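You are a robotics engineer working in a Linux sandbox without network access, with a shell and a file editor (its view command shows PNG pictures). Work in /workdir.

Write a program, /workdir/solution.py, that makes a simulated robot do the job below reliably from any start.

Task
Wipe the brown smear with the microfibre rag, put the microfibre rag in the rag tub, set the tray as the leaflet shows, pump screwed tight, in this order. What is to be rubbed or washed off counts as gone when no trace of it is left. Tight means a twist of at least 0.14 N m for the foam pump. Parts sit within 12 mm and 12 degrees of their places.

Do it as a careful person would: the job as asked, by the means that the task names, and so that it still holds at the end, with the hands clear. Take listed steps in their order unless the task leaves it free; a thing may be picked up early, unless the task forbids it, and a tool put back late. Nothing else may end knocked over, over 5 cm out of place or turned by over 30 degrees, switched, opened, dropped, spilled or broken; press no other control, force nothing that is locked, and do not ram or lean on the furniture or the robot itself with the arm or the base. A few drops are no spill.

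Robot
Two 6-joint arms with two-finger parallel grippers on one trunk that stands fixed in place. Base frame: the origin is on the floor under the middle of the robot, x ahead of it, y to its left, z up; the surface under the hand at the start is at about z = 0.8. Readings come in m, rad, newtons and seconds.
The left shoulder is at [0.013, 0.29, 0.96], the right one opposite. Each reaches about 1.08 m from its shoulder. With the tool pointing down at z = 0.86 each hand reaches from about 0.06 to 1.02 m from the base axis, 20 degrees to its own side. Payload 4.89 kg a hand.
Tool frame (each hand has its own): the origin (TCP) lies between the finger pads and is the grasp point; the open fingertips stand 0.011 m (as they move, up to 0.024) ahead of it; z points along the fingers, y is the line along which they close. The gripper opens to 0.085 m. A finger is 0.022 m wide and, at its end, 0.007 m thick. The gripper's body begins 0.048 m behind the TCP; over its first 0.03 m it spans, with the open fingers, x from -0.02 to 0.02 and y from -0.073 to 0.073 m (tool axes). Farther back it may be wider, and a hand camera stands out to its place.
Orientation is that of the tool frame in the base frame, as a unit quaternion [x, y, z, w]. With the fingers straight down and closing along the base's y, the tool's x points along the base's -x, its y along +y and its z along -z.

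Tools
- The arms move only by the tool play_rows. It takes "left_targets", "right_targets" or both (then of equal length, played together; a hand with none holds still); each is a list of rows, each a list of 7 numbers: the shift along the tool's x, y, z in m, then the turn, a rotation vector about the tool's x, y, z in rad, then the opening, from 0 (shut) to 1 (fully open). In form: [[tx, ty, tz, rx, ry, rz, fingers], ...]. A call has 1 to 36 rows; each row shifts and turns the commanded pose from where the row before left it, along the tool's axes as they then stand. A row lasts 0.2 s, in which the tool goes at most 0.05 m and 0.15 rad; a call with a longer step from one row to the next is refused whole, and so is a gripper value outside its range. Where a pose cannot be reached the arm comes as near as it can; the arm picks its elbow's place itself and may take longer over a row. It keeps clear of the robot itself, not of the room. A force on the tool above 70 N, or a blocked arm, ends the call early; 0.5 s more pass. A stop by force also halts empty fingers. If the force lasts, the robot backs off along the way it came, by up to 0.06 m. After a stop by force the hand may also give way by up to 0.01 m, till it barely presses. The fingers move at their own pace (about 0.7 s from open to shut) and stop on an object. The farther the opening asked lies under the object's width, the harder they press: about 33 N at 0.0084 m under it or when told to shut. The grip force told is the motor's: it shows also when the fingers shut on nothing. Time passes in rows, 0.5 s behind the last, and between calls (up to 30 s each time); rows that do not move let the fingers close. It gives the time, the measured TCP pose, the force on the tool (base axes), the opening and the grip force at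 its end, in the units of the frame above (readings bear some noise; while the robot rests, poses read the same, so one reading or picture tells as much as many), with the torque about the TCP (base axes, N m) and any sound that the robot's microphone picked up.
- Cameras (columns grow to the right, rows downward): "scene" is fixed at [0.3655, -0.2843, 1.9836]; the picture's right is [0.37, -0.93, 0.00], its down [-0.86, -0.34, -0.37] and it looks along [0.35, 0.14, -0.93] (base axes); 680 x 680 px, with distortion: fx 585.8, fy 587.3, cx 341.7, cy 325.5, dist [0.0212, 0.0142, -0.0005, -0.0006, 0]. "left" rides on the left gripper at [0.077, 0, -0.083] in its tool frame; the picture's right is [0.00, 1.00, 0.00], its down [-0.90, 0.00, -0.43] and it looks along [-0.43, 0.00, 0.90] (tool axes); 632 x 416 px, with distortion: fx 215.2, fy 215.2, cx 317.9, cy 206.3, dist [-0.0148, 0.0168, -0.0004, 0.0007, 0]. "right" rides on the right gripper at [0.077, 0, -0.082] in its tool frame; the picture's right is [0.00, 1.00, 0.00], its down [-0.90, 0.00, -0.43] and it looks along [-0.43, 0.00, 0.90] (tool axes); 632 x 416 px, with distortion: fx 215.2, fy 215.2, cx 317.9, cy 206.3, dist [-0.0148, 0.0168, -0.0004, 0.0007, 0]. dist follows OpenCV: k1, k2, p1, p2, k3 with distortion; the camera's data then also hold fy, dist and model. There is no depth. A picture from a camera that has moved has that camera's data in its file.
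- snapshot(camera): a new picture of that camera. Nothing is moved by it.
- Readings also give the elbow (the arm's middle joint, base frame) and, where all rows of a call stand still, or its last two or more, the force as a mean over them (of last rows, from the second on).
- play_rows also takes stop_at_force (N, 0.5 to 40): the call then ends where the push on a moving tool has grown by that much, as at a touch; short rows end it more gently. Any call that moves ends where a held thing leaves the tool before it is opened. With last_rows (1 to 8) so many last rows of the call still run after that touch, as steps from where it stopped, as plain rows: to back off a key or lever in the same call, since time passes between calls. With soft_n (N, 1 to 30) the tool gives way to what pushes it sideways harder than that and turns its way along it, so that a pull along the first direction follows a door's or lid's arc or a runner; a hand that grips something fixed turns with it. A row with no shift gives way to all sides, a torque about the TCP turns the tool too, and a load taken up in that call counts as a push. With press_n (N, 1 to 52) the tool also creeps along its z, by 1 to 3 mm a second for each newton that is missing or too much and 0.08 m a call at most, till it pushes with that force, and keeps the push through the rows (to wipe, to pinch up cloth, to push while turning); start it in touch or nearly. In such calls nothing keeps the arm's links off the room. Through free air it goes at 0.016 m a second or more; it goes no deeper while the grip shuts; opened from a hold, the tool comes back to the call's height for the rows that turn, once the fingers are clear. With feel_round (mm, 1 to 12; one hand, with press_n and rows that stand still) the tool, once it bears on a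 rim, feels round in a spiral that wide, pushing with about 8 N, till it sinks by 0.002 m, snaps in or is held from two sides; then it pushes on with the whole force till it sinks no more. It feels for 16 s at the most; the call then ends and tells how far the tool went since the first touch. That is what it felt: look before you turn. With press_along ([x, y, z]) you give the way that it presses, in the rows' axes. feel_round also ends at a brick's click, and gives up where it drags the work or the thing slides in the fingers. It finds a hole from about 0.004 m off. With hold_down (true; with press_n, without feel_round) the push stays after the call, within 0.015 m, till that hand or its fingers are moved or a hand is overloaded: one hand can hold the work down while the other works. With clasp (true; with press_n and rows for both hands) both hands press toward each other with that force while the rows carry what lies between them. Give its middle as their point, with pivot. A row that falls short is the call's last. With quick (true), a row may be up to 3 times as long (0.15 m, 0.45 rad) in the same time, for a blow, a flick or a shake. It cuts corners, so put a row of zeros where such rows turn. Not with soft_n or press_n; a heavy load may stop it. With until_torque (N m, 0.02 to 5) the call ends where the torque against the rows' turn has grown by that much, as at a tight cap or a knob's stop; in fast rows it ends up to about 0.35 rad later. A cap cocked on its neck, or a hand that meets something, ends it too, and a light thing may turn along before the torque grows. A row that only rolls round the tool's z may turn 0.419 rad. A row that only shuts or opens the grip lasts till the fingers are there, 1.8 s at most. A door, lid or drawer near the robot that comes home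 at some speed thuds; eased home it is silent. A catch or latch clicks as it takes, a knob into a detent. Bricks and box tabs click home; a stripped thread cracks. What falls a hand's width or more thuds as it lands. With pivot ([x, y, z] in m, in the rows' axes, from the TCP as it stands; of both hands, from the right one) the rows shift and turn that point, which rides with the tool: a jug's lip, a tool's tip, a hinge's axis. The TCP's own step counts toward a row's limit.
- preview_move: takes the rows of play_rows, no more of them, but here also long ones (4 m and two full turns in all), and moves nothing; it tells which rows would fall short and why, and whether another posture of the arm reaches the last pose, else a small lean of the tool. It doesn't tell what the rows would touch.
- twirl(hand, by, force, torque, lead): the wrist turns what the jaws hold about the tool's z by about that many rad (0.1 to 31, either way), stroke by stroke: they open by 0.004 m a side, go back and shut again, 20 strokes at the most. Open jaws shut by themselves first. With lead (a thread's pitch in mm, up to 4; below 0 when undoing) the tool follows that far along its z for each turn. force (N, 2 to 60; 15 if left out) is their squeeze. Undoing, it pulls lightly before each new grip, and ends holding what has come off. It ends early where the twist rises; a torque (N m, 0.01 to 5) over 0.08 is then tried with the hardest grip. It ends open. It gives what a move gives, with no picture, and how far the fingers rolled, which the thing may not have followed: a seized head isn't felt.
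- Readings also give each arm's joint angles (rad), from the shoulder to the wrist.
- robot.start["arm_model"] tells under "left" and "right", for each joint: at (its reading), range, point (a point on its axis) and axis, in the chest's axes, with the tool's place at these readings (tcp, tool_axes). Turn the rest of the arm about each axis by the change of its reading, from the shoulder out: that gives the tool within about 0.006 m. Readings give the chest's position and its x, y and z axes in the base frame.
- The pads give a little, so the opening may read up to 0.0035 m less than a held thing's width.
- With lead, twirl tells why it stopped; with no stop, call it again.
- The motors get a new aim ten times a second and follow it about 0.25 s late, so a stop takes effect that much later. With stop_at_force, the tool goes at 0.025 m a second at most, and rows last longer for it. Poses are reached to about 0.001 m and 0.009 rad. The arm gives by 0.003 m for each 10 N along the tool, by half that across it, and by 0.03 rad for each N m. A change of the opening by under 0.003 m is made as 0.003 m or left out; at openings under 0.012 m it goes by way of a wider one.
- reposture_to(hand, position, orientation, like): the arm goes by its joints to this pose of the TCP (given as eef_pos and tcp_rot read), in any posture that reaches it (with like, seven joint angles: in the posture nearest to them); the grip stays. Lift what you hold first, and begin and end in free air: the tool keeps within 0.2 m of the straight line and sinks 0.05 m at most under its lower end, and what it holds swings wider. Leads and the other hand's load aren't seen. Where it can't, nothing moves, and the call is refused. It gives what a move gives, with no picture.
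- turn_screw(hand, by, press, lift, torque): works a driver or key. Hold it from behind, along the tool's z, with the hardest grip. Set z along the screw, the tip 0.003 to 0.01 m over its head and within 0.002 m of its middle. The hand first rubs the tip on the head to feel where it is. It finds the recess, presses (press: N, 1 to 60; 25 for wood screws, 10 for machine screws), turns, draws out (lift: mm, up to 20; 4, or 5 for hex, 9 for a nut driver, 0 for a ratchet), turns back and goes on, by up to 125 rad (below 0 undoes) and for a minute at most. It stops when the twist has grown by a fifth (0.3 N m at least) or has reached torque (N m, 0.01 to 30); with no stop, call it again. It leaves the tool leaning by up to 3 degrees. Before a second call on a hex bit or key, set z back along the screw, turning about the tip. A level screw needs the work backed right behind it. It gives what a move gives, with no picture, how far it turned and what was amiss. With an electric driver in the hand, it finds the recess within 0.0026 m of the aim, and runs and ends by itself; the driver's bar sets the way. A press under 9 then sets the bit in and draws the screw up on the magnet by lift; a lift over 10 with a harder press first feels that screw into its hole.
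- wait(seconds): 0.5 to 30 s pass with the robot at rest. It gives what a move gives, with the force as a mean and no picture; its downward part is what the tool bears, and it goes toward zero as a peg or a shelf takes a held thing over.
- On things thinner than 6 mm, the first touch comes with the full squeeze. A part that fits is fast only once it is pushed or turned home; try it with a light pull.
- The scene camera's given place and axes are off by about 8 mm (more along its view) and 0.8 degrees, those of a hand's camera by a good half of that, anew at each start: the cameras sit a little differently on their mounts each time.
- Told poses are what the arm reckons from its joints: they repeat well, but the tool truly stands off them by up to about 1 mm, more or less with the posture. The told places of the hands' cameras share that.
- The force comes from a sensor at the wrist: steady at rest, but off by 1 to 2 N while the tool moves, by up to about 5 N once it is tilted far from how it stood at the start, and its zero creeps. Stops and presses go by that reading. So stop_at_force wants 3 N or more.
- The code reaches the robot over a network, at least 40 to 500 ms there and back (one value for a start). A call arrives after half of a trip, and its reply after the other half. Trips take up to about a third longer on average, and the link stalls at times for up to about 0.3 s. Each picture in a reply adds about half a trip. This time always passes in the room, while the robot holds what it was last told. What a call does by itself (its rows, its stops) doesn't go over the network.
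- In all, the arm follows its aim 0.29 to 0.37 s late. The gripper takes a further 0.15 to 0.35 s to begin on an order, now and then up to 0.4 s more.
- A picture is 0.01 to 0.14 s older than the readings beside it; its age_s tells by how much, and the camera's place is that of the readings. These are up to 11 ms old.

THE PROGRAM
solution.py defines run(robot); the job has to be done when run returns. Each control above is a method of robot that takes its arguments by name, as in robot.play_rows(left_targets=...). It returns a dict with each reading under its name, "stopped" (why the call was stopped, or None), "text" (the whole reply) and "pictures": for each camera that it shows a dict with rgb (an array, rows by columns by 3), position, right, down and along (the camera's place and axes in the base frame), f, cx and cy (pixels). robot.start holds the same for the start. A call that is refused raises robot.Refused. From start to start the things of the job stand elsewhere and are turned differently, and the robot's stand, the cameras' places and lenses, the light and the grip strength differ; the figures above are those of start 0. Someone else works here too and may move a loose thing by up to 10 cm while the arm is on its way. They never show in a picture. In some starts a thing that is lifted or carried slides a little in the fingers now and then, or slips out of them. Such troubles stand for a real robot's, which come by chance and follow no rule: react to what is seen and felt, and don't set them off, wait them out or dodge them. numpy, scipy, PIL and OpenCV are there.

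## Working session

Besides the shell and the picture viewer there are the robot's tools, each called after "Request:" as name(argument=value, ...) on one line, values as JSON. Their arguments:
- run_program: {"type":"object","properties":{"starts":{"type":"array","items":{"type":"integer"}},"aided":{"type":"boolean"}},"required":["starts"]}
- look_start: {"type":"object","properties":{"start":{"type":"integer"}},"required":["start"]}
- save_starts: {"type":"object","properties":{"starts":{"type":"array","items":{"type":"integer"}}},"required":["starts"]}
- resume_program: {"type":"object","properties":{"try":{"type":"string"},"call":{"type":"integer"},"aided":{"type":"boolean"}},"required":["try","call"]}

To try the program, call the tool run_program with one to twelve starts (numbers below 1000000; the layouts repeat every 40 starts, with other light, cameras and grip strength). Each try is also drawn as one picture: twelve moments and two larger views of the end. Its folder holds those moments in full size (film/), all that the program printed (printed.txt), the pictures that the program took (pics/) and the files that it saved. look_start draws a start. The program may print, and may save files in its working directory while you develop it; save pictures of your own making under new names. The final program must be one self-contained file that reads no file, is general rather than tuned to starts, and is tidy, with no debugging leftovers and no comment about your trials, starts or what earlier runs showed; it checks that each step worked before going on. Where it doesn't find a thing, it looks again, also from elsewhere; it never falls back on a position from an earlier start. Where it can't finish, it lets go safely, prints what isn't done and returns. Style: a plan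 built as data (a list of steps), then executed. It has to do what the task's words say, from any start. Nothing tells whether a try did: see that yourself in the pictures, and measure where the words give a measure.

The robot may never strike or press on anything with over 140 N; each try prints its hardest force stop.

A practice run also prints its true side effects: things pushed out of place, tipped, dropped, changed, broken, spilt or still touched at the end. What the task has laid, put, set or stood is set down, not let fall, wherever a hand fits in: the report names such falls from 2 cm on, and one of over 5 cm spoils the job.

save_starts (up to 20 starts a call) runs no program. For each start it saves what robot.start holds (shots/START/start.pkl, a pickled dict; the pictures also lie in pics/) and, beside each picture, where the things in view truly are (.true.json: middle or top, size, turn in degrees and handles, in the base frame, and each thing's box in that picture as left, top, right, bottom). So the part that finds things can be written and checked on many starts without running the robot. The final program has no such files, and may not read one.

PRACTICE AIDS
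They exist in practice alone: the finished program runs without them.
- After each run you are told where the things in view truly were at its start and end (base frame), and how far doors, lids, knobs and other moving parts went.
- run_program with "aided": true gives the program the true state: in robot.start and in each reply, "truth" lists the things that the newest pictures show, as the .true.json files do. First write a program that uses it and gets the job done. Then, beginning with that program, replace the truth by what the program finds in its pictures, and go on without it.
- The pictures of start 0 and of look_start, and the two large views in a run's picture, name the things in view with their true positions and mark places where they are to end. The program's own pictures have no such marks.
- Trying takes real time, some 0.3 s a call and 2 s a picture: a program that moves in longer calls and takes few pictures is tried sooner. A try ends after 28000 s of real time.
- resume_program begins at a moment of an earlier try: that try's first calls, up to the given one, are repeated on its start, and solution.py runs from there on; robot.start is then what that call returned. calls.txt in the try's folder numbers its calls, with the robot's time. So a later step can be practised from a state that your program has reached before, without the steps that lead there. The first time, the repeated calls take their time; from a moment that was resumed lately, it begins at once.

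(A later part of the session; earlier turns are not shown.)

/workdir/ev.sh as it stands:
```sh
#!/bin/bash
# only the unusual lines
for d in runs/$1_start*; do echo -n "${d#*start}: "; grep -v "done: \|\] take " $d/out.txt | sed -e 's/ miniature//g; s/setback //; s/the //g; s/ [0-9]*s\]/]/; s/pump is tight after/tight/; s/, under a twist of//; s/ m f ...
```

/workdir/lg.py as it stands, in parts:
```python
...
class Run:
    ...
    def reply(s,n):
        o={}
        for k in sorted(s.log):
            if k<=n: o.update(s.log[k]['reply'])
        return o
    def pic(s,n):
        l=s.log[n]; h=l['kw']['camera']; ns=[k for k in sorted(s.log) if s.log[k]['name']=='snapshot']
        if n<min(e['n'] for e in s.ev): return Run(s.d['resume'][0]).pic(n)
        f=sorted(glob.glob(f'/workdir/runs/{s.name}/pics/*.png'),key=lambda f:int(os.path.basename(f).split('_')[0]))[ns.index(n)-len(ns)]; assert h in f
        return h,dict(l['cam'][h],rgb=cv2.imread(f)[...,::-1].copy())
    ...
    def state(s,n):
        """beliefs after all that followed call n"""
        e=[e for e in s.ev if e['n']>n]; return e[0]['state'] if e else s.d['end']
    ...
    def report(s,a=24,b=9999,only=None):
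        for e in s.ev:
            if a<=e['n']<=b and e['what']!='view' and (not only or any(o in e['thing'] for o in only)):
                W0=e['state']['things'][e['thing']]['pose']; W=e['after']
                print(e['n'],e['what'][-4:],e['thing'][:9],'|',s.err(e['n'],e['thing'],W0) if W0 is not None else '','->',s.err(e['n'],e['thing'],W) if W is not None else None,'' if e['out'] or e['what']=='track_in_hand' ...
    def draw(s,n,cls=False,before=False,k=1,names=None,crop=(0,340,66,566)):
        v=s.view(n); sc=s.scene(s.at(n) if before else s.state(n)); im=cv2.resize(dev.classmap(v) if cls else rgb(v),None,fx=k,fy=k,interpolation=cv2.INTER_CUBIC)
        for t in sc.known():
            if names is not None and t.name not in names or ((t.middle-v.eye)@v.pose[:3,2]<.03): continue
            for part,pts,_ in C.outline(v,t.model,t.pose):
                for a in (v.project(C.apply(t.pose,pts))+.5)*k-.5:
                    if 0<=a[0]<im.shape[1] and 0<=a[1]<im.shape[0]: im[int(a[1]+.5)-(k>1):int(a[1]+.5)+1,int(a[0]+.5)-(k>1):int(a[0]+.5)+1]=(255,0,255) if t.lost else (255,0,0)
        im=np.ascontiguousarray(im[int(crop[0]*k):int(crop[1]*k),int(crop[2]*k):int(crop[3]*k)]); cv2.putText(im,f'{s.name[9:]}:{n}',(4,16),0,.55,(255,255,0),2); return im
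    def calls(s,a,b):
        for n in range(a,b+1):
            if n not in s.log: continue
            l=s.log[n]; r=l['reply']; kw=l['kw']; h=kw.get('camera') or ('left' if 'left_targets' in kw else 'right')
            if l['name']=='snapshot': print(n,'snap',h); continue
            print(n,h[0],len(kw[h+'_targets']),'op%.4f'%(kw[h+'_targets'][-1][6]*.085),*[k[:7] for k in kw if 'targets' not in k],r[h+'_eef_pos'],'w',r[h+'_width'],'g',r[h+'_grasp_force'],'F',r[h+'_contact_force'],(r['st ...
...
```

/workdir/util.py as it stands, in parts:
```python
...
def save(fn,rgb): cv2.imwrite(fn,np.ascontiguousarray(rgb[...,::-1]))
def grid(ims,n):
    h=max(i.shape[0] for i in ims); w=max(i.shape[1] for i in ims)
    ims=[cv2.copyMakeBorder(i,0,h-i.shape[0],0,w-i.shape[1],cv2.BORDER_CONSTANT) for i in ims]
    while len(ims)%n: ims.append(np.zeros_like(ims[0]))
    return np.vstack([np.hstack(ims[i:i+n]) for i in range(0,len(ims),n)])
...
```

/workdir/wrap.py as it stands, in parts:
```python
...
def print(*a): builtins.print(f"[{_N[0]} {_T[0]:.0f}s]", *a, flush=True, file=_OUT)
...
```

Request:
run_program(starts=[1409,1421,1422,1438,1404,1400,1405,1407], aided=true)

```text
start 1409: the program ran to its end; ended at 943 s after 392 calls; force stops 0; side effects: none; picture: runs/046_start1409/film.png
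truly, at the start (base frame, m): microfibre rag middle [0.599, -0.103, 0.807], its own corners [[0.492, -0.068, 0.805], [0.49, -0.081, 0.808], [0.685, -0.042, 0.807], [0.689, -0.04, 0.805]], 53% lying open; brown smear middle [0.628, 0.185, 0.8], turned -90.0 degrees; tub top [0.694, 0.392, 0.804], turned -92.0 degrees; guest tray middle [0.603, -0.103, 0.812], turned -88.0 degrees; foam wash bottle middle [0.785, -0.415, 0.862], turned 164.0 degrees; miniature block middle [0.649, -0.376, 0.812], turned -105.0 degrees; body lotion miniature middle [0.44, -0.409, 0.841], turned -138.0 degrees; mouth rinse miniature middle [0.628, -0.613, 0.841], turned -161.0 degrees; face gel miniature middle [0.641, -0.495, 0.841], turned 157.0 degrees; tooth glass middle [0.753, 0.188, 0.843], turned -178.0 degrees; glass cover middle [0.879, 0.173, 0.808], turned -82.0 degrees; tooth glass middle [0.654, 0.216, 0.843], turned 166.0 degrees; glass cover middle [0.555, 0.146, 0.808], turned 98.0 degrees; china dish middle [0.513, -0.495, 0.808], turned -7.0 degrees; guest soap middle [0.986, -0.452, 0.811], turned 4.0 degrees; foam pump middle [0.523, -0.35, 0.811], turned -24.0 degrees
truly, at the end (base frame, m): microfibre rag middle [0.697, 0.38, 0.817], its own corners [[0.716, 0.344, 0.805], [0.754, 0.328, 0.809], [0.675, 0.326, 0.805], [0.681, 0.327, 0.805]], 34% lying open; guest tray middle [0.604, -0.103, 0.812], turned -88.0 degrees; foam wash bottle middle [0.69, -0.098, 0.866], turned -89.0 degrees; miniature block middle [0.526, -0.106, 0.816], turned -87.0 degrees; body lotion miniature middle [0.524, -0.066, 0.85], turned -88.0 degrees; mouth rinse miniature middle [0.525, -0.106, 0.85], turned -86.0 degrees; face gel miniature middle [0.528, -0.147, 0.85], turned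 -87.0 degrees; tooth glass middle [0.624, -0.191, 0.847], turned 157.0 degrees; glass cover middle [0.624, -0.191, 0.884], turned -107.0 degrees; tooth glass middle [0.62, -0.014, 0.847], turned 152.0 degrees; glass cover middle [0.619, -0.014, 0.884], turned 99.0 degrees; china dish middle [0.605, -0.103, 0.812], turned 92.0 degrees; guest soap middle [0.604, -0.103, 0.819], turned 92.0 degrees; foam pump middle [0.682, -0.098, 0.904], turned -90.0 degrees

start 1421: the program ran to its end; ended at 777 s after 347 calls; force stops 0; side effects: none; picture: runs/046_start1421/film.png
truly, at the start (base frame, m): microfibre rag middle [0.659, -0.11, 0.807], its own corners [[0.553, -0.074, 0.805], [0.55, -0.087, 0.808], [0.745, -0.051, 0.807], [0.75, -0.049, 0.805]], 53% lying open; brown smear middle [0.578, 0.185, 0.8], turned -90.0 degrees; tub top [0.552, 0.368, 0.804], turned -124.0 degrees; guest tray middle [0.663, -0.11, 0.812], turned -89.0 degrees; foam wash bottle middle [0.789, -0.526, 0.862], turned -12.0 degrees; miniature block middle [0.59, -0.418, 0.812], turned -62.0 degrees; body lotion miniature middle [0.674, -0.305, 0.841], turned -48.0 degrees; mouth rinse miniature middle [0.682, -0.396, 0.841], turned -161.0 degrees; face gel miniature middle [0.562, -0.318, 0.841], turned 178.0 degrees; tooth glass middle [0.729, 0.117, 0.843], turned -40.0 degrees; glass cover middle [0.852, 0.166, 0.808], turned -73.0 degrees; tooth glass middle [0.765, 0.259, 0.843], turned 57.0 degrees; glass cover middle [0.539, 0.141, 0.808], turned -137.0 degrees; china dish middle [0.568, -0.58, 0.808], turned 161.0 degrees; guest soap middle [0.371, -0.436, 0.811], turned -176.0 degrees; foam pump middle [0.807, -0.329, 0.819], turned 135.0 degrees
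truly, at the end (base frame, m): microfibre rag middle [0.552, 0.368, 0.816], its own corners [[0.542, 0.316, 0.805], [0.555, 0.311, 0.805], [0.467, 0.397, 0.807], [0.5, 0.388, 0.806]], 36% lying open; guest tray middle [0.663, -0.11, 0.812], turned -89.0 degrees; foam wash bottle middle [0.748, -0.107, 0.866], turned -88.0 degrees; miniature block middle [0.617, -0.418, 0.821], turned -67.0 degrees; body lotion miniature middle [0.674, -0.305, 0.841], turned -48.0 degrees; mouth rinse miniature middle [0.749, -0.474, 0.841], turned -178.0 degrees; face gel miniature middle [0.486, -0.306, 0.841], turned -159.0 degrees; tooth glass middle [0.684, -0.2, 0.847], turned -53.0 degrees; glass cover middle [0.684, -0.201, 0.884], turned -101.0 degrees; tooth glass middle [0.68, -0.021, 0.847], turned 41.0 degrees; glass cover middle [0.68, -0.021, 0.884], turned -151.0 degrees; china dish middle [0.664, -0.11, 0.812], turned -89.0 degrees; guest soap middle [0.664, -0.111, 0.819], turned -89.0 degrees; foam pump middle [0.741, -0.107, 0.904], turned -90.0 degrees; rag tub middle [0.558, 0.375, 0.822], turned -124.0 degrees

start 1422: the program ran to its end; ended at 715 s after 333 calls; force stops 0; side effects: none; picture: runs/046_start1422/film.png
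truly, at the start (base frame, m): microfibre rag middle [0.699, -0.033, 0.807], its own corners [[0.59, -0.006, 0.805], [0.588, -0.019, 0.808], [0.78, 0.035, 0.807], [0.784, 0.037, 0.805]], 53% lying open; brown smear middle [0.678, 0.235, 0.8], turned -90.0 degrees; tub top [0.655, 0.451, 0.804], turned -78.0 degrees; guest tray middle [0.703, -0.032, 0.812], turned -84.0 degrees; foam wash bottle middle [0.838, -0.454, 0.862], turned -27.0 degrees; miniature block middle [0.437, -0.219, 0.812], turned -49.0 degrees; body lotion miniature middle [0.747, -0.405, 0.841], turned -20.0 degrees; mouth rinse miniature middle [0.777, -0.543, 0.841], turned 10.0 degrees; face gel miniature middle [0.603, -0.256, 0.841], turned -36.0 degrees; tooth glass middle [0.832, 0.27, 0.843], turned -125.0 degrees; glass cover middle [0.653, 0.212, 0.808], turned -17.0 degrees; tooth glass middle [0.652, 0.299, 0.843], turned -62.0 degrees; glass cover middle [0.914, 0.267, 0.808], turned 180.0 degrees; china dish middle [1.01, -0.427, 0.808], turned 96.0 degrees; guest soap middle [0.561, -0.371, 0.811], turned -143.0 degrees; foam pump middle [0.81, -0.318, 0.835], turned 46.0 degrees
truly, at the end (base frame, m): microfibre rag middle [0.652, 0.455, 0.813], its own corners [[0.697, 0.415, 0.805], [0.704, 0.422, 0.807], [0.569, 0.409, 0.805], [0.623, 0.405, 0.805]], 37% lying open; tub top [0.655, 0.451, 0.804], turned -78.0 degrees; guest tray middle [0.704, -0.033, 0.812], turned -84.0 degrees; foam wash bottle middle [0.786, -0.023, 0.866], turned -85.0 degrees; miniature block middle [0.625, -0.041, 0.816], turned -84.0 degrees; body lotion miniature middle [0.621, -0.001, 0.85], turned -82.0 degrees; mouth rinse miniature middle [0.624, -0.041, 0.85], turned -80.0 degrees;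 face gel miniature middle [0.628, -0.081, 0.85], turned -85.0 degrees; tooth glass middle [0.731, -0.12, 0.847], turned -150.0 degrees; glass cover middle [0.731, -0.121, 0.884], turned -65.0 degrees; tooth glass middle [0.713, 0.058, 0.847], turned -112.0 degrees; glass cover middle [0.712, 0.058, 0.884], turned 158.0 degrees; china dish middle [0.703, -0.033, 0.812], turned 96.0 degrees; guest soap middle [0.706, -0.032, 0.819], turned -84.0 degrees; foam pump middle [0.779, -0.024, 0.904], turned -83.0 degrees

start 1438: the program ran to its end; ended at 920 s after 341 calls; force stops 0; side effects: none; picture: runs/046_start1438/film.png
truly, at the start (base frame, m): microfibre rag middle [0.686, -0.151, 0.807], its own corners [[0.591, -0.091, 0.805], [0.585, -0.102, 0.808], [0.784, -0.113, 0.807], [0.789, -0.112, 0.805]], 53% lying open; brown smear middle [0.678, 0.135, 0.8], turned -90.0 degrees; tub top [0.701, 0.383, 0.804], turned -97.0 degrees; guest tray middle [0.69, -0.152, 0.812], turned -102.0 degrees; foam wash bottle middle [1.064, -0.579, 0.862], turned 122.0 degrees; miniature block middle [0.606, -0.393, 0.812], turned -158.0 degrees; body lotion miniature middle [0.739, -0.562, 0.841], turned -60.0 degrees; mouth rinse miniature middle [0.638, -0.626, 0.841], turned 135.0 degrees; face gel miniature middle [0.801, -0.519, 0.841], turned 78.0 degrees; tooth glass middle [0.655, 0.114, 0.843], turned -77.0 degrees; glass cover middle [0.963, 0.238, 0.808], turned 165.0 degrees; tooth glass middle [0.739, 0.127, 0.843], turned -171.0 degrees; glass cover middle [0.823, 0.094, 0.808], turned -68.0 degrees; china dish middle [0.777, -0.423, 0.808], turned 149.0 degrees; guest soap middle [0.659, -0.504, 0.811], turned 38.0 degrees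; foam pump middle [0.833, -0.656, 0.811], turned -63.0 degrees
truly, at the end (base frame, m): microfibre rag middle [0.695, 0.392, 0.815], its own corners [[0.639, 0.42, 0.805], [0.606, 0.41, 0.805], [0.698, 0.45, 0.805], [0.695, 0.448, 0.805]], 36% lying open; tub top [0.701, 0.383, 0.804], turned -97.0 degrees; guest tray middle [0.69, -0.152, 0.812], turned -102.0 degrees; foam wash bottle middle [0.774, -0.17, 0.866], turned -102.0 degrees; miniature block middle [0.613, -0.135, 0.816], turned -102.0 degrees; body lotion miniature middle [0.623, -0.096, 0.85], turned -101.0 degrees; mouth rinse miniature middle [0.614, -0.135, 0.85], turned -103.0 degrees; face gel miniature middle [0.605, -0.175, 0.85], turned -102.0 degrees; tooth glass middle [0.726, -0.069, 0.847], turned -111.0 degrees; glass cover middle [0.726, -0.07, 0.884], turned 102.0 degrees; tooth glass middle [0.688, -0.242, 0.847], turned 154.0 degrees; glass cover middle [0.688, -0.243, 0.884], turned -61.0 degrees; china dish middle [0.685, -0.151, 0.812], turned 78.0 degrees; guest soap middle [0.685, -0.151, 0.819], turned 79.0 degrees; foam pump middle [0.767, -0.168, 0.904], turned -103.0 degrees

start 1404: the program ran to its end; ended at 822 s after 345 calls; force stops 0; side effects: none; picture: runs/046_start1404/film.png
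truly, at the start (base frame, m): microfibre rag middle [0.64, -0.086, 0.807], its own corners [[0.537, -0.043, 0.805], [0.533, -0.055, 0.808], [0.731, -0.033, 0.807], [0.735, -0.031, 0.805]], 53% lying open; brown smear middle [0.578, 0.185, 0.8], turned -90.0 degrees; tub top [0.64, 0.397, 0.804], turned -92.0 degrees; guest tray middle [0.644, -0.087, 0.812], turned -93.0 degrees; foam wash bottle middle [0.667, -0.492, 0.862], turned 81.0 degrees; miniature block middle [0.396, -0.418, 0.812], turned -16.0 degrees; body lotion miniature middle [0.871, -0.495, 0.841], turned -75.0 degrees; mouth rinse miniature middle [0.562, -0.569, 0.841], turned -107.0 degrees; face gel miniature middle [0.889, -0.329, 0.841], turned -83.0 degrees; tooth glass middle [0.756, 0.159, 0.843], turned 94.0 degrees; glass cover middle [0.644, 0.155, 0.808], turned 146.0 degrees; tooth glass middle [0.934, 0.204, 0.843], turned -78.0 degrees; glass cover middle [0.63, 0.255, 0.808], turned -179.0 degrees; china dish middle [0.418, -0.549, 0.808], turned -29.0 degrees; guest soap middle [0.627, -0.285, 0.811], turned -7.0 degrees; foam pump middle [0.666, -0.361, 0.811], turned -122.0 degrees
truly, at the end (base frame, m): guest tray middle [0.644, -0.087, 0.812], turned -93.0 degrees; foam wash bottle middle [0.727, -0.089, 0.866], turned -93.0 degrees; miniature block middle [0.565, -0.085, 0.816], turned 87.0 degrees; body lotion miniature middle [0.567, -0.045, 0.85], turned -94.0 degrees; mouth rinse miniature middle [0.565, -0.085, 0.85], turned -90.0 degrees; face gel miniature middle [0.564, -0.125, 0.85], turned -96.0 degrees; tooth glass middle [0.658, -0.176, 0.847], turned 61.0 degrees; glass cover middle [0.658, -0.175, 0.884], turned 105.0 degrees; tooth glass middle [0.667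, 0.001, 0.847], turned -94.0 degrees; glass cover middle [0.666, 0.002, 0.884], turned -171.0 degrees; china dish middle [0.643, -0.087, 0.812], turned 88.0 degrees; guest soap middle [0.643, -0.087, 0.819], turned 88.0 degrees; foam pump middle [0.719, -0.088, 0.904], turned -96.0 degrees

start 1400: the program ran to its end; ended at 835 s after 332 calls; force stops 0; side effects: none; picture: runs/046_start1400/film.png
truly, at the start (base frame, m): microfibre rag middle [0.696, -0.151, 0.807], its own corners [[0.589, -0.116, 0.805], [0.586, -0.128, 0.808], [0.782, -0.09, 0.807], [0.786, -0.088, 0.805]], 53% lying open; brown smear middle [0.678, 0.135, 0.8], turned -90.0 degrees; tub top [0.733, 0.368, 0.804], turned -75.0 degrees; guest tray middle [0.7, -0.151, 0.812], turned -88.0 degrees; foam wash bottle middle [0.96, -0.454, 0.862], turned -127.0 degrees; miniature block middle [0.699, -0.393, 0.812], turned -114.0 degrees; body lotion miniature middle [1.042, -0.546, 0.841], turned -170.0 degrees; mouth rinse miniature middle [0.891, -0.454, 0.841], turned 96.0 degrees; face gel miniature middle [0.521, -0.405, 0.841], turned 45.0 degrees; tooth glass middle [0.884, 0.131, 0.843], turned -58.0 degrees; glass cover middle [0.793, 0.135, 0.808], turned -66.0 degrees; tooth glass middle [0.99, 0.126, 0.843], turned 9.0 degrees; glass cover middle [0.687, 0.146, 0.808], turned -147.0 degrees; china dish middle [0.696, -0.54, 0.808], turned 92.0 degrees; guest soap middle [0.724, -0.677, 0.811], turned 68.0 degrees; foam pump middle [0.802, -0.525, 0.811], turned -30.0 degrees
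truly, at the end (base frame, m): microfibre rag middle [0.731, 0.372, 0.818], its own corners [[0.677, 0.384, 0.805], [0.683, 0.365, 0.805], [0.734, 0.437, 0.807], [0.732, 0.436, 0.805]], 26% lying open; tub top [0.733, 0.368, 0.804], turned -75.0 degrees; guest tray middle [0.7, -0.151, 0.812], turned -88.0 degrees; foam wash bottle middle [0.787, -0.149, 0.866], turned -90.0 degrees; miniature block middle [0.621, -0.154, 0.816], turned -88.0 degrees; body lotion miniature middle [0.62, -0.114, 0.85], turned -87.0 degrees; mouth rinse miniature middle [0.621, -0.154, 0.85], turned -89.0 degrees; face gel miniature middle [0.622, -0.193, 0.85], turned -87.0 degrees; tooth glass middle [0.72, -0.239, 0.847], turned -93.0 degrees; glass cover middle [0.72, -0.239, 0.884], turned -86.0 degrees; tooth glass middle [0.715, -0.063, 0.847], turned 0.0 degrees; glass cover middle [0.715, -0.064, 0.884], turned -165.0 degrees; china dish middle [0.699, -0.151, 0.812], turned 91.0 degrees; guest soap middle [0.7, -0.152, 0.819], turned 92.0 degrees; foam pump middle [0.779, -0.149, 0.904], turned -88.0 degrees

start 1405: the program ran to its end; ended at 807 s after 342 calls; force stops 0; side effects: none; picture: runs/046_start1405/film.png
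truly, at the start (base frame, m): microfibre rag middle [0.552, -0.109, 0.807], its own corners [[0.445, -0.075, 0.805], [0.442, -0.088, 0.808], [0.637, -0.047, 0.807], [0.641, -0.045, 0.805]], 53% lying open; brown smear middle [0.578, 0.185, 0.8], turned -90.0 degrees; tub top [0.742, 0.39, 0.804], turned -98.0 degrees; guest tray middle [0.556, -0.109, 0.812], turned -88.0 degrees; foam wash bottle middle [0.926, -0.409, 0.862], turned 95.0 degrees; miniature block middle [0.479, -0.411, 0.812], turned -97.0 degrees; body lotion miniature middle [0.645, -0.505, 0.841], turned -68.0 degrees; mouth rinse miniature middle [0.756, -0.447, 0.841], turned -99.0 degrees; face gel miniature middle [0.759, -0.544, 0.841], turned 140.0 degrees; tooth glass middle [0.794, 0.123, 0.843], turned -15.0 degrees; glass cover middle [0.559, 0.149, 0.808], turned -16.0 degrees; tooth glass middle [0.858, 0.229, 0.843], turned -53.0 degrees; glass cover middle [0.677, 0.138, 0.808], turned 136.0 degrees; china dish middle [0.608, -0.335, 0.808], turned 137.0 degrees; guest soap middle [0.912, -0.54, 0.811], turned -58.0 degrees; foam pump middle [0.631, -0.564, 0.811], turned -91.0 degrees
truly, at the end (base frame, m): microfibre rag middle [0.743, 0.395, 0.814], its own corners [[0.672, 0.453, 0.805], [0.663, 0.44, 0.811], [0.797, 0.449, 0.805], [0.784, 0.439, 0.805]], 40% lying open; tub top [0.742, 0.39, 0.804], turned -98.0 degrees; guest tray middle [0.556, -0.109, 0.812], turned -88.0 degrees; foam wash bottle middle [0.639, -0.104, 0.866], turned -87.0 degrees; miniature block middle [0.477, -0.111, 0.816], turned -87.0 degrees; body lotion miniature middle [0.475, -0.071, 0.85], turned -85.0 degrees; mouth rinse miniature middle [0.477, -0.111, 0.85], turned -87.0 degrees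; face gel miniature middle [0.479, -0.151, 0.85], turned -87.0 degrees; tooth glass middle [0.577, -0.196, 0.847], turned -40.0 degrees; glass cover middle [0.569, -0.019, 0.884], turned -40.0 degrees; tooth glass middle [0.57, -0.019, 0.847], turned -85.0 degrees; glass cover middle [0.577, -0.196, 0.884], turned 111.0 degrees; china dish middle [0.556, -0.109, 0.812], turned 92.0 degrees; guest soap middle [0.557, -0.109, 0.819], turned -88.0 degrees; foam pump middle [0.631, -0.105, 0.904], turned -87.0 degrees

start 1407: the program ran to its end; ended at 783 s after 326 calls; force stops 0; side effects: none; picture: runs/046_start1407/film.png
truly, at the start (base frame, m): microfibre rag middle [0.579, 0.014, 0.807], its own corners [[0.474, 0.054, 0.805], [0.471, 0.042, 0.808], [0.668, 0.07, 0.807], [0.672, 0.072, 0.805]], 53% lying open; brown smear middle [0.578, 0.285, 0.8], turned -90.0 degrees; tub top [0.64, 0.533, 0.804], turned -78.0 degrees; guest tray middle [0.583, 0.014, 0.812], turned -91.0 degrees; foam wash bottle middle [0.785, -0.407, 0.862], turned 97.0 degrees; miniature block middle [0.59, -0.402, 0.812], turned 82.0 degrees; body lotion miniature middle [0.587, -0.257, 0.841], turned 47.0 degrees; mouth rinse miniature middle [0.439, -0.265, 0.841], turned -111.0 degrees; face gel miniature middle [0.515, -0.198, 0.841], turned 177.0 degrees; tooth glass middle [0.779, 0.25, 0.843], turned 174.0 degrees; glass cover middle [0.658, 0.245, 0.808], turned -67.0 degrees; tooth glass middle [0.721, 0.362, 0.843], turned 6.0 degrees; glass cover middle [0.56, 0.345, 0.808], turned 61.0 degrees; china dish middle [0.365, -0.323, 0.808], turned 82.0 degrees; guest soap middle [0.879, -0.47, 0.811], turned -115.0 degrees; foam pump middle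 [0.704, -0.386, 0.811], turned 126.0 degrees
truly, at the end (base frame, m): microfibre rag middle [0.635, 0.539, 0.814], its own corners [[0.545, 0.545, 0.807], [0.548, 0.537, 0.811], [0.635, 0.6, 0.805], [0.635, 0.591, 0.805]], 38% lying open; tub top [0.64, 0.533, 0.804], turned -78.0 degrees; guest tray middle [0.583, 0.014, 0.812], turned -91.0 degrees; foam wash bottle middle [0.667, 0.011, 0.866], turned -91.0 degrees; miniature block middle [0.505, 0.015, 0.816], turned 89.0 degrees; body lotion miniature middle [0.506, 0.054, 0.85], turned -91.0 degrees; mouth rinse miniature middle [0.505, 0.014, 0.85], turned -89.0 degrees; face gel miniature middle [0.504, -0.026, 0.85], turned -92.0 degrees; tooth glass middle [0.604, 0.102, 0.847], turned 159.0 degrees; glass cover middle [0.597, -0.076, 0.884], turned -93.0 degrees; tooth glass middle [0.598, -0.076, 0.847], turned -36.0 degrees; glass cover middle [0.603, 0.102, 0.884], turned 36.0 degrees; china dish middle [0.581, 0.013, 0.812], turned -91.0 degrees; guest soap middle [0.582, 0.013, 0.819], turned -92.0 degrees; foam pump middle [0.659, 0.011, 0.904], turned -88.0 degrees
```

```bash
cd /workdir; W=700 ./ev.sh 046 | grep .
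```

```text
1400: [119] pump has caught 0.012;[170] tight 9.5 rad 0.45 N m;[332] real 1311 cpu 83;
1404: [170] tight 9.5 rad 0.39 N m;[345] real 1249 cpu 94;
1405: [179] tight 9.4 rad 0.27 N m;[342] real 1262 cpu 89;
1407: [163] tight 9.5 rad 0.57 N m;[326] real 1208 cpu 83;
1409: [110] bottle has caught 0.026;[114] bottle has caught 0.026;[118] bottle has caught 0.026;[119] (stand bottle on tray): bottle will not go down into its place;[160] pump has caught 0.013;[213] tight 9.5 rad 0.57 N m;[312] (put block in its place): block was not gripped: stopped in row 13 (right hand): force on tool changed by as much as was asked; commanded pose now lies on row's line, as far along as tool got;[314] block is 0.064;[375] pink has caught 0.018;[392] real 1446 cpu 100;
1421: [179] tight 9.4 rad 0.37 N m;[281] STOPPED stopped in row 6 (right hand): held thing left tool; commanded pose is now measured one;[281] (put block in its place): block has slipped out of fingers;[315] (put block in its place): there is no way to grip block;[315] (put block in its place): there is no way to grip block;[315] (put block in its place): there is no way to grip block;[315] (put orange in its place): there is no way to grip block;[315] (put orange in its place): there is no way to grip block;[315] (put orange in its place): there is no way to grip block;[315] (put orange in its place): there is no way to grip block;[315] (put blue in its place): there is no way to grip block;[315]
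1422: [169] tight 9.5 rad 0.41 N m;[333] real 1145 cpu 95;
1438: [97] bottle is 0.012;[180] tight 9.5 rad 0.46 N m;[341] real 1350 cpu 90;
```

```bash
cd /workdir && export OMP_NUM_THREADS=1; python - <<'E'
from lg import *
R=Run('046_start1421'); R.calls(278,283); print([t for t in R.reply(281)['truth'] if 'block' in t['name']], R.state(288)['things']['block']['pose'].round(3))
print([(k,s['n']) for k,s in R.d['steps']][15:18])
ims=[R.draw(n,names=['block'],crop=(60,330,170,470),k=1.4) for n in (280,285,287)]
R=Run('046_start1409'); R.calls(103,122); R.report(96,135,only=['bottle','tray'])
ims+=[R.draw(n,names=['bottle','tray'],crop=(60,330,170,470),k=1.4) for n in [n for n in R.log if R.log[n]['name']=='snapshot' and 104<=n<=116][:3]]
save('v/a.png',grid(ims,3))
E
```

```text
278 r 1 op0.0330 [0.5899, -0.4173, 0.8285] w 0.042 g 33.4 F [0.1, -0.1, 0.6] 
279 r 3 op0.0330 [0.5899, -0.4172, 0.8679] w 0.042 g 33.6 F [0.0, -0.3, -0.9] 
280 snap right
281 r 15 op0.0330 [0.5883, -0.3717, 0.9372] w 0.0332 g 0.1 F [0.0, -0.6, 0.1] stopped in row 6 (right hand): the held thing left the tool; the comma
282 r 9 op0.0330 [0.5799, -0.372, 0.9472] w 0.0332 g 0.1 F [0.7, 0.9, -0.3] 
283 snap right
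[{'name': 'miniature block', 'centre': [0.617, -0.418, 0.821], 'size': [0.125, 0.042, 0.024], 'yaw': -67.0, 'tilt': 90, 'foot_top_z': [0.8, 0.842]}] [[ 0.    -0.383  0.924  0.606]
 [ 0.     0.924  0.383 -0.422]
 [-1.     0.     0.     0.821]
 [ 0.     0.     0.     1.   ]]
[(15, 256), (16, 272), (17, 315)]
103 r 13 op0.0800 stop_at [0.786, -0.4145, 0.8854] w 0.0805 g 0.1 F [0.5, 0.3, 0.2] 
104 r 1 op0.0420 [0.786, -0.4144, 0.8857] w 0.0521 g 40.8 F [0.2, 0.4, 0.4] 
105 r 3 op0.0420 [0.7856, -0.4146, 0.9251] w 0.0508 g 34.8 F [0.5, 0.3, -3.1] 
106 snap right
107 r 21 op0.0420 [0.6886, -0.098, 0.916] w 0.0508 g 34.4 F [0.6, 0.6, 1.7] 
108 snap right
109 r 3 op0.0420 [0.6888, -0.0983, 0.915] w 0.0508 g 36.2 F [-6.0, -0.9, 42.5] 
110 r 19 op0.0420 stop_at [0.689, -0.0983, 0.9149] w 0.0513 g 36.3 F [0.9, 0.1, 1.0] stopped in row 1 (right hand): the force on the tool changed by as muc
111 r 1 op0.0420 [0.6878, -0.0983, 0.9153] w 0.0513 g 36.8 F [2.4, 1.9, 3.4] 
112 snap right
113 r 3 op0.0420 [0.6877, -0.0983, 0.9143] w 0.0513 g 38.0 F [-4.6, -1.5, 39.1] 
114 r 19 op0.0420 stop_at [0.6881, -0.0982, 0.9144] w 0.0516 g 38.1 F [1.6, 0.4, 1.6] stopped in row 1 (right hand): the force on the tool changed by as muc
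115 r 1 op0.0420 [0.6873, -0.0988, 0.9143] w 0.0516 g 38.1 F [0.8, 0.3, 2.3] 
116 snap right
117 r 3 op0.0420 [0.6875, -0.0991, 0.914] w 0.0516 g 38.0 F [-7.3, -2.5, 42.3] 
118 r 19 op0.0420 stop_at [0.6875, -0.0989, 0.9142] w 0.0516 g 38.1 F [0.3, 1.1, 1.6] stopped in row 1 (right hand): the force on the tool changed by as muc
119 r 1 op0.0420 [0.6878, -0.0992, 0.9143] w 0.0516 g 37.7 F [0.4, -0.1, 2.8] 
120 r 8 op0.0420 [0.8224, -0.2089, 0.9104] w 0.0516 g 37.3 F [-1.0, -0.2, 3.8] 
121 snap right
122 r 3 op0.0420 [0.822, -0.2091, 0.9102] w 0.0516 g 37.6 F [-5.9, -0.6, 36.4] 
99 rack bottle | -0.6,-0.1,0.5 0d -> -0.5,0.6,0.5 0d 
101 rack bottle | -0.5,0.6,0.5 0d -> 0.6,0.7,0.5 0d 
106 hand bottle | 0.7,1.3,27.2 0d -> -0.0,1.4,27.2 2d 
108 hand bottle | -0.2,0.3,28.1 2d -> -0.2,0.3,28.1 2d 
108 rack tray | 0.3,0.8,0.0 0d -> 0.2,0.5,0.0 0d 
112 hand bottle | -1.0,0.1,26.4 2d -> -1.0,0.1,26.4 2d 
112 rack tray | 0.2,0.5,0.0 0d -> 0.2,0.8,0.0 0d 
116 hand bottle | -0.6,0.4,25.4 2d -> -0.6,0.4,25.4 2d 
116 rack tray | 0.2,0.8,0.0 0d -> 0.2,0.6,0.0 0d 
121 hand bottle | -0.8,0.2,25.5 2d -> -0.8,0.2,25.5 2d 
126 rack tray | 0.2,0.6,0.0 0d -> 1.0,1.2,0.0 0d 
126 rack bottle | -1.0,-0.0,0.5 2d -> -1.0,1.2,0.5 2d 
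128 rack bottle | -1.0,1.2,0.5 2d -> -1.2,1.1,0.5 2d 
133 hand bottle | -0.9,0.8,0.9 1d -> -1.0,0.4,0.9 1d 
135 hand bottle | -1.4,0.7,0.8 1d -> -1.4,0.5,0.8 1d 
135 rack tray | 1.0,1.2,0.0 0d -> 0.0,0.6,0.0 0d 
```

View /workdir/v/a.png

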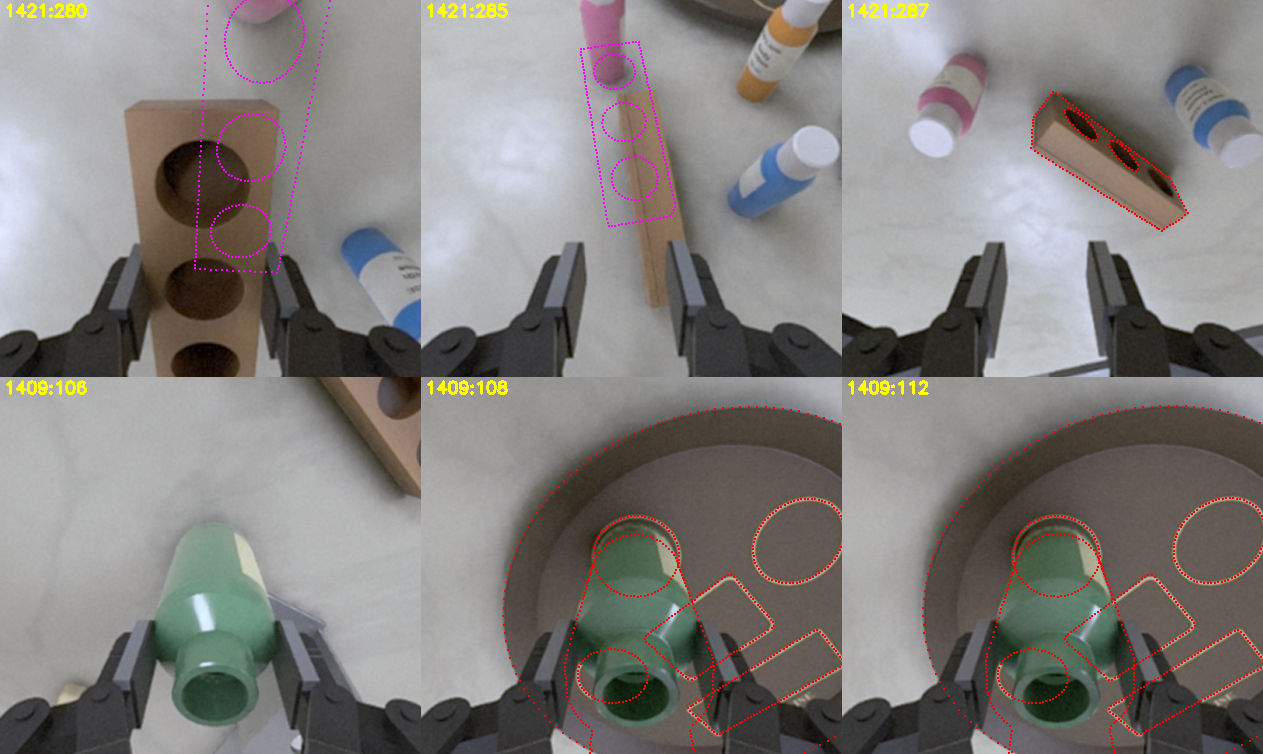

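```bash
cd /workdir; wc -l src/*; cat src/b_models.py
```

```text
    93 src/a_geometry.py
   194 src/b_models.py
   155 src/c_views.py
   302 src/d_fitting.py
   144 src/e_arms.py
   306 src/f_scene.py
   357 src/g_planning.py
   289 src/h_skills.py
   445 src/i_job.py
  2285 total


# ------------------------------------------------------------------ models

class Part:
    """A convex solid: a rectangle of half sides `core`, grown by the radii of a profile (z, r).

    The role is "solid", "bulk" (solid, but without a clear outline), "patch" (printed on a
    face) or "line" (a thin printed outline). A solid with a `wall` is hollow along its z.
    """

    def __init__(self, paints, profile, core=(0.0, 0.0), at=None, role="solid", wall=0.0):
        self.paints, self.role, self.wall = tuple(paints.split()), role, wall
        self.flat = role in ("patch", "line")
        at = np.eye(4) if at is None else at
        heights, radii = np.array(profile, float).T
        self.core, self.radius = np.array(core, float), radii.max()
        self.middle = at @ shift(z=(heights.min() + heights.max()) / 2)
        self.half_height = np.ptp(heights) / 2
        count = 4 * int(1 + 45 * np.sqrt(self.radius))
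        angle = (np.arange(count) + 0.5) * 2 * np.pi / count
        ring = np.stack([np.cos(angle), np.sin(angle)], -1) / (1 - (np.pi / count) ** 2 / 3)
        self.corners = apply(at, np.vstack(
            [np.c_[np.sign(ring) * self.core + r * ring, np.full(count, z)] for z, r in profile]))
        self.hull = ConvexHull(self.corners)
        self.planes = np.unique(self.hull.equations.round(6), axis=0)

    def holds(self, points):
        return np.max(points @ self.planes[:, :3].T + self.planes[:, 3], axis=1) < 2e-5

    def distance(self, points):
        """How far the points lie outside the part, taken at its greatest radius throughout."""
        local = np.abs((points - self.middle[:3, 3]) @ self.middle[:3, :3])
        x, y = (local[:, :2] - self.core).T
        side = np.hypot(x.clip(0), y.clip(0)) + np.maximum(x, y).clip(max=0) - self.radius
        if self.wall:
            side = np.maximum(side, -side - self.wall)
        end = local[:, 2] - self.half_height
        return np.hypot(side.clip(0), end.clip(0)) + np.maximum(side, end).clip(max=0)

    def screens(self, eye, points, depth, margin=3e-4):
        """Whether the sight lines to the points, drawn out `depth` times, pass through the part."""
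        height = self.planes[:, :3] @ eye + self.planes[:, 3] - margin
        rate = (points - eye) @ self.planes[:, :3].T
        cut = -height / np.where(np.abs(rate) < 1e-9, 1e-9, rate)
        return np.where(rate < 0, cut, 0.0).max(1) < np.where(rate >= 0, cut, np.inf).min(1).clip(max=depth)

    def samples(self, count):
        """Points spread over the surface, and their normals."""
        triangles, normals = self.corners[self.hull.simplices], self.hull.equations[:, :3]
        order = np.argsort(normals[:, 2].round(1) * 100 + heading(normals))
        areas = np.cumsum(norm(np.cross(triangles[:, 1] - triangles[:, 0], triangles[:, 2] - triangles[:, 0]))[order])
        chosen = order[np.searchsorted(areas, (np.arange(count) + 0.5) / count * areas[-1])]
        return np.einsum("nk,nkj->nj", RANDOM.dirichlet(np.ones(3), count), triangles[chosen]), normals[chosen]


def box(paints, low, high, at=None, role="solid"):
    low, high = np.array(low), np.array(high)
    at = (np.eye(4) if at is None else at) @ shift(*(low + high)[:2] / 2)
    return Part(paints, [(low[2], 4e-4), (high[2], 4e-4)], (high - low)[:2] / 2 - 4e-4, at, role)


def patch(paints, z, radius, x=0.0, y=0.0, core=(0.0, 0.0), role="patch"):
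    return Part(paints, [(z - 1e-4, radius), (z + 1e-4, radius)], core, shift(x, y), role)


class Model:
    """A kind of thing, with its origin under its middle and its z up.

    `key` is the paint that gives it away, `symmetry` the number of turns about z in which it
    looks the same (0 for a round thing), and `rests` the ways it can lie other than upright.
    Its front is its -x side; a `label` (radius, lower edge, upper edge, degrees to either side) is wrapped round that.
    """

    def __init__(self, key, parts, symmetry=0, rests=(), label=None, count=220):
        self.key, self.parts, self.symmetry, self.label = key, parts, symmetry, label
        self.solids = [part for part in parts if not part.flat]
        self.corners = np.vstack([part.corners for part in self.solids])
        self.corners = self.corners[ConvexHull(self.corners).vertices]
        self.centre = (self.corners.min(0) + self.corners.max(0)) / 2
        self.reach = norm(self.corners - self.centre).max()
        self.height = self.corners[:, 2].max()
        self.rests = np.array([self.grounded(rest, 0.0) for rest in (np.eye(4), *rests)])
        painted = [part for part in parts if part.role != "line"]
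        self.coats = sorted({part.paints for part in painted})
        shares = np.array([part.hull.area for part in painted]) ** 0.6
        samples = []
        for k, part in enumerate(painted):
            points, normals = part.samples(int(count * shares[k] / shares.sum()) + 2)
            keep = normals @ part.middle[:3, 2] > (0.5 if part.flat else -2)
            for other in painted[k + 1:] if part.flat else painted:
                keep &= ~other.holds(points) | (other is part)
            if label and "label" not in part.paints:
                keep &= (points[:, 2] < label[1]) | (points[:, 2] > label[2])
            samples.append((points[keep], normals[keep], np.full(keep.sum(), self.coats.index(part.paints))))
        self.points, self.normals, self.coat_of = (np.concatenate(column) for column in zip(*samples))
        self.halo_normals = directions(160)
        heights = self.halo_normals @ self.corners.T
        extremes = self.corners[heights.argmax(1)]
        blend = np.exp((heights - heights.max(1, keepdims=True)) / (0.25 * self.reach))
        rims = blend @ self.corners / blend.sum(1, keepdims=True)
        self.halo = rims + (heights.max(1) + 0.006 - np.sum(rims * self.halo_normals, 1))[:, None] * self.halo_normals
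        self.shell = np.vstack([np.unique(extremes[::2], axis=0), self.points[::len(self.points) // 40 + 1]])

    def lowest(self, poses):
        return (poses[..., 2, :3] @ self.corners.T).min(-1) + poses[..., 2, 3]

    def grounded(self, poses, level):
        """The poses raised or lowered till the thing touches the height `level`."""
        return shift(z=level - self.lowest(poses)) @ poses

    def middle(self, poses):
        return poses[..., :3, :3] @ self.centre + poses[..., :3, 3]

    def alike(self, where):
        """The poses in which the thing would look as it does in this one."""
        return where @ spin("z", np.linspace(0, 2 * np.pi, self.symmetry or 24, endpoint=False))

    def error(self, where, goal):
        """The distance and the angle by which a pose misses a goal, leaving symmetry aside."""
        turns = turn_of(inverse(self.alike(goal)) @ where)
        angle = norm(turns).min() if self.symmetry else lean(inverse(goal) @ where)
        return norm(self.middle(where) - self.middle(goal)), angle


LYING = spin("y", np.pi / 2)
HOLE_PITCH, HOLE_FLOOR, TRAY_FLOOR, DISH_FLOOR = 0.04, 0.005, 0.004, 0.004
NOZZLE_SPAN, NOZZLE_HEIGHT = np.radians(9), 0.158
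BOTTLE_MARK, GLASS_MARK, BLOCK_MARK = (.0848, 0.0), (.0176, .089), (-.0794, 0.0)
SMEAR_OUTLINE = np.array([(.025, .084), (.045, .045), (.048, -.005), (.028, -.06), (-.015, -.087),
                          (-.043, -.08), (-.052, -.045), (-.04, .01), (-.012, .058)])


def miniature(paint, label_span):
    return Model(paint, [Part(paint, [(0, .0125), (.002, .0134), (.06, .0134), (.065, .0105)]),
                         Part("white card", [(.066, .01), (.082, .01)])],
                 symmetry=1, rests=[LYING], label=(.0135, .025, .057, label_span), count=200)


MODELS = {
    "tray": Model("brown", [
        Part("brown hole", [(0, .145), (.022, .1536)], wall=.015),
        Part("brown hole", [(0, .14), (TRAY_FLOOR, .14)], role="bulk"),
        patch("gold", TRAY_FLOOR, .0302, *BOTTLE_MARK, role="line"),
        patch("gold", TRAY_FLOOR, .0302, *GLASS_MARK, role="line"),
        patch("gold", TRAY_FLOOR, .0302, GLASS_MARK[0], -GLASS_MARK[1], role="line"),
        patch("gold", TRAY_FLOOR, .004, core=(.0268, .0385), role="line"),
        patch("gold", TRAY_FLOOR, .004, *BLOCK_MARK, core=(.0202, .0612), role="line")], symmetry=1, count=400),
    "tub": Model("blue", [
        Part("blue", [(0, .008), (.044, .015)], (.099, .059), wall=.007),
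        Part("blue", [(0, .008), (.004, .008)], (.099, .059), role="bulk")], symmetry=2, count=400),
    "leaflet": Model("white", [
        box("white", (0, -.211, 0), (.003, .211, .309), spin("y", 0.515)),
        box("white card steel counter", (.006, -.211, 0), (.19, .211, .002), role="bulk"),
        box("white card steel counter", (0, -.211, 0), (.002, .211, .268), shift(.188) @ spin("y", -0.13), "bulk")],
        symmetry=1, count=900),
    "stand": Model("steel", [box("steel white card murk", low, high) for low, high in (
        ((-.0245, -.0275, .099), (.0245, .0275, .102)), ((-.0245, -.0275, 0), (.0245, -.0245, .102)),
        ((-.0245, .0245, 0), (.0245, .0275, .102)), ((-.0295, -.0295, 0), (.0295, .0295, .003)))], symmetry=2),
    "bottle": Model("green", [
        Part("green label", [(0, .0247), (.003, .027), (.087, .027), (.0964, .0246), (.1056, .015)]),
        Part("green", [(.1056, .0141), (.1245, .0141)], wall=.003)],
        symmetry=1, rests=[LYING], label=(.027, .016, .078, 109.5)),
    "pump": Model("mint", [
        Part("tube glass", [(0, .0022), (.07, .0022)]),
        Part("white card", [(.069, .004), (.078, .009), (.093, .009)]),
        Part("white card", [(.093, .0183), (.1145, .0183), (.119, .012)]),
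        Part("white card", [(.119, .0063), (.137, .0063)]),
        Part("mint", [(.137, .0103), (.151, .0115)]),
        Part("mint", [(.151, .0115), (.157, .0157), (.162, .0145), (.165, .009)]),
        Part("mint", [(-.0345, .004), (-.01, .005)], at=shift(z=NOZZLE_HEIGHT) @ LYING)],
        symmetry=1, rests=[spin("y", np.radians(-78)), spin("x", np.radians(93)), spin("x", np.radians(-93))]),
    "dish": Model("teal", [
        Part("teal", [(0, .006), (.014, .009), (.016, .008)], (.0185, .03), wall=.004),
        Part("teal", [(0, .005), (DISH_FLOOR, .005)], (.0185, .03), role="bulk")], symmetry=2, count=300),
    "soap": Model("yellow", [
        Part("yellow", [(0, .0015), (.0013, .0045), (.0045, .0058), (.017, .0058), (.0205, .0045), (.0218, .0015)],
             (.013, .024))], symmetry=2, rests=[LYING], count=140),
    "glass": Model("glass", [Part("glass murk tube", [(0, .0223), (.085, .0258)], wall=.003)], rests=[spin("y", 1.53)]),
    "cover": Model("leaf", [
        Part("card white", [(0, .029), (.016, .029)], role="bulk"),
        patch("card white", .016, .029), patch("leaf", .0162, .0079),
        patch("leaf", .0162, .0177, role="line")]),
    "block": Model("wood", [box("wood", (-.021, -.0625, 0), (.021, .0625, .024))]
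                   + [patch("hole wood brown black", .024, .0142, y=k * HOLE_PITCH) for k in (-1, 0, 1)],
                   symmetry=2, rests=[LYING], count=300),
    "orange": miniature("orange", 115.5), "blue": miniature("blue", 113.5), "pink": miniature("pink", 111.5),
}
OPEN_PADS = Model("black", [
    Part("black steel murk", profile, core, shift(z=z) @ spin("x", side * np.pi / 2), role)
    for side in (-1, 1) for profile, core, z, role in (
        ([(.0426, .005), (.0496, .005)], (.006, .015), -.0094, "solid"),
        ([(.047, .001), (.06, .001)], (.012, .02), -.012, "bulk"),
        ([(.04, .001), (.06, .001)], (.014, .01), -.033, "bulk"))], count=8)
```

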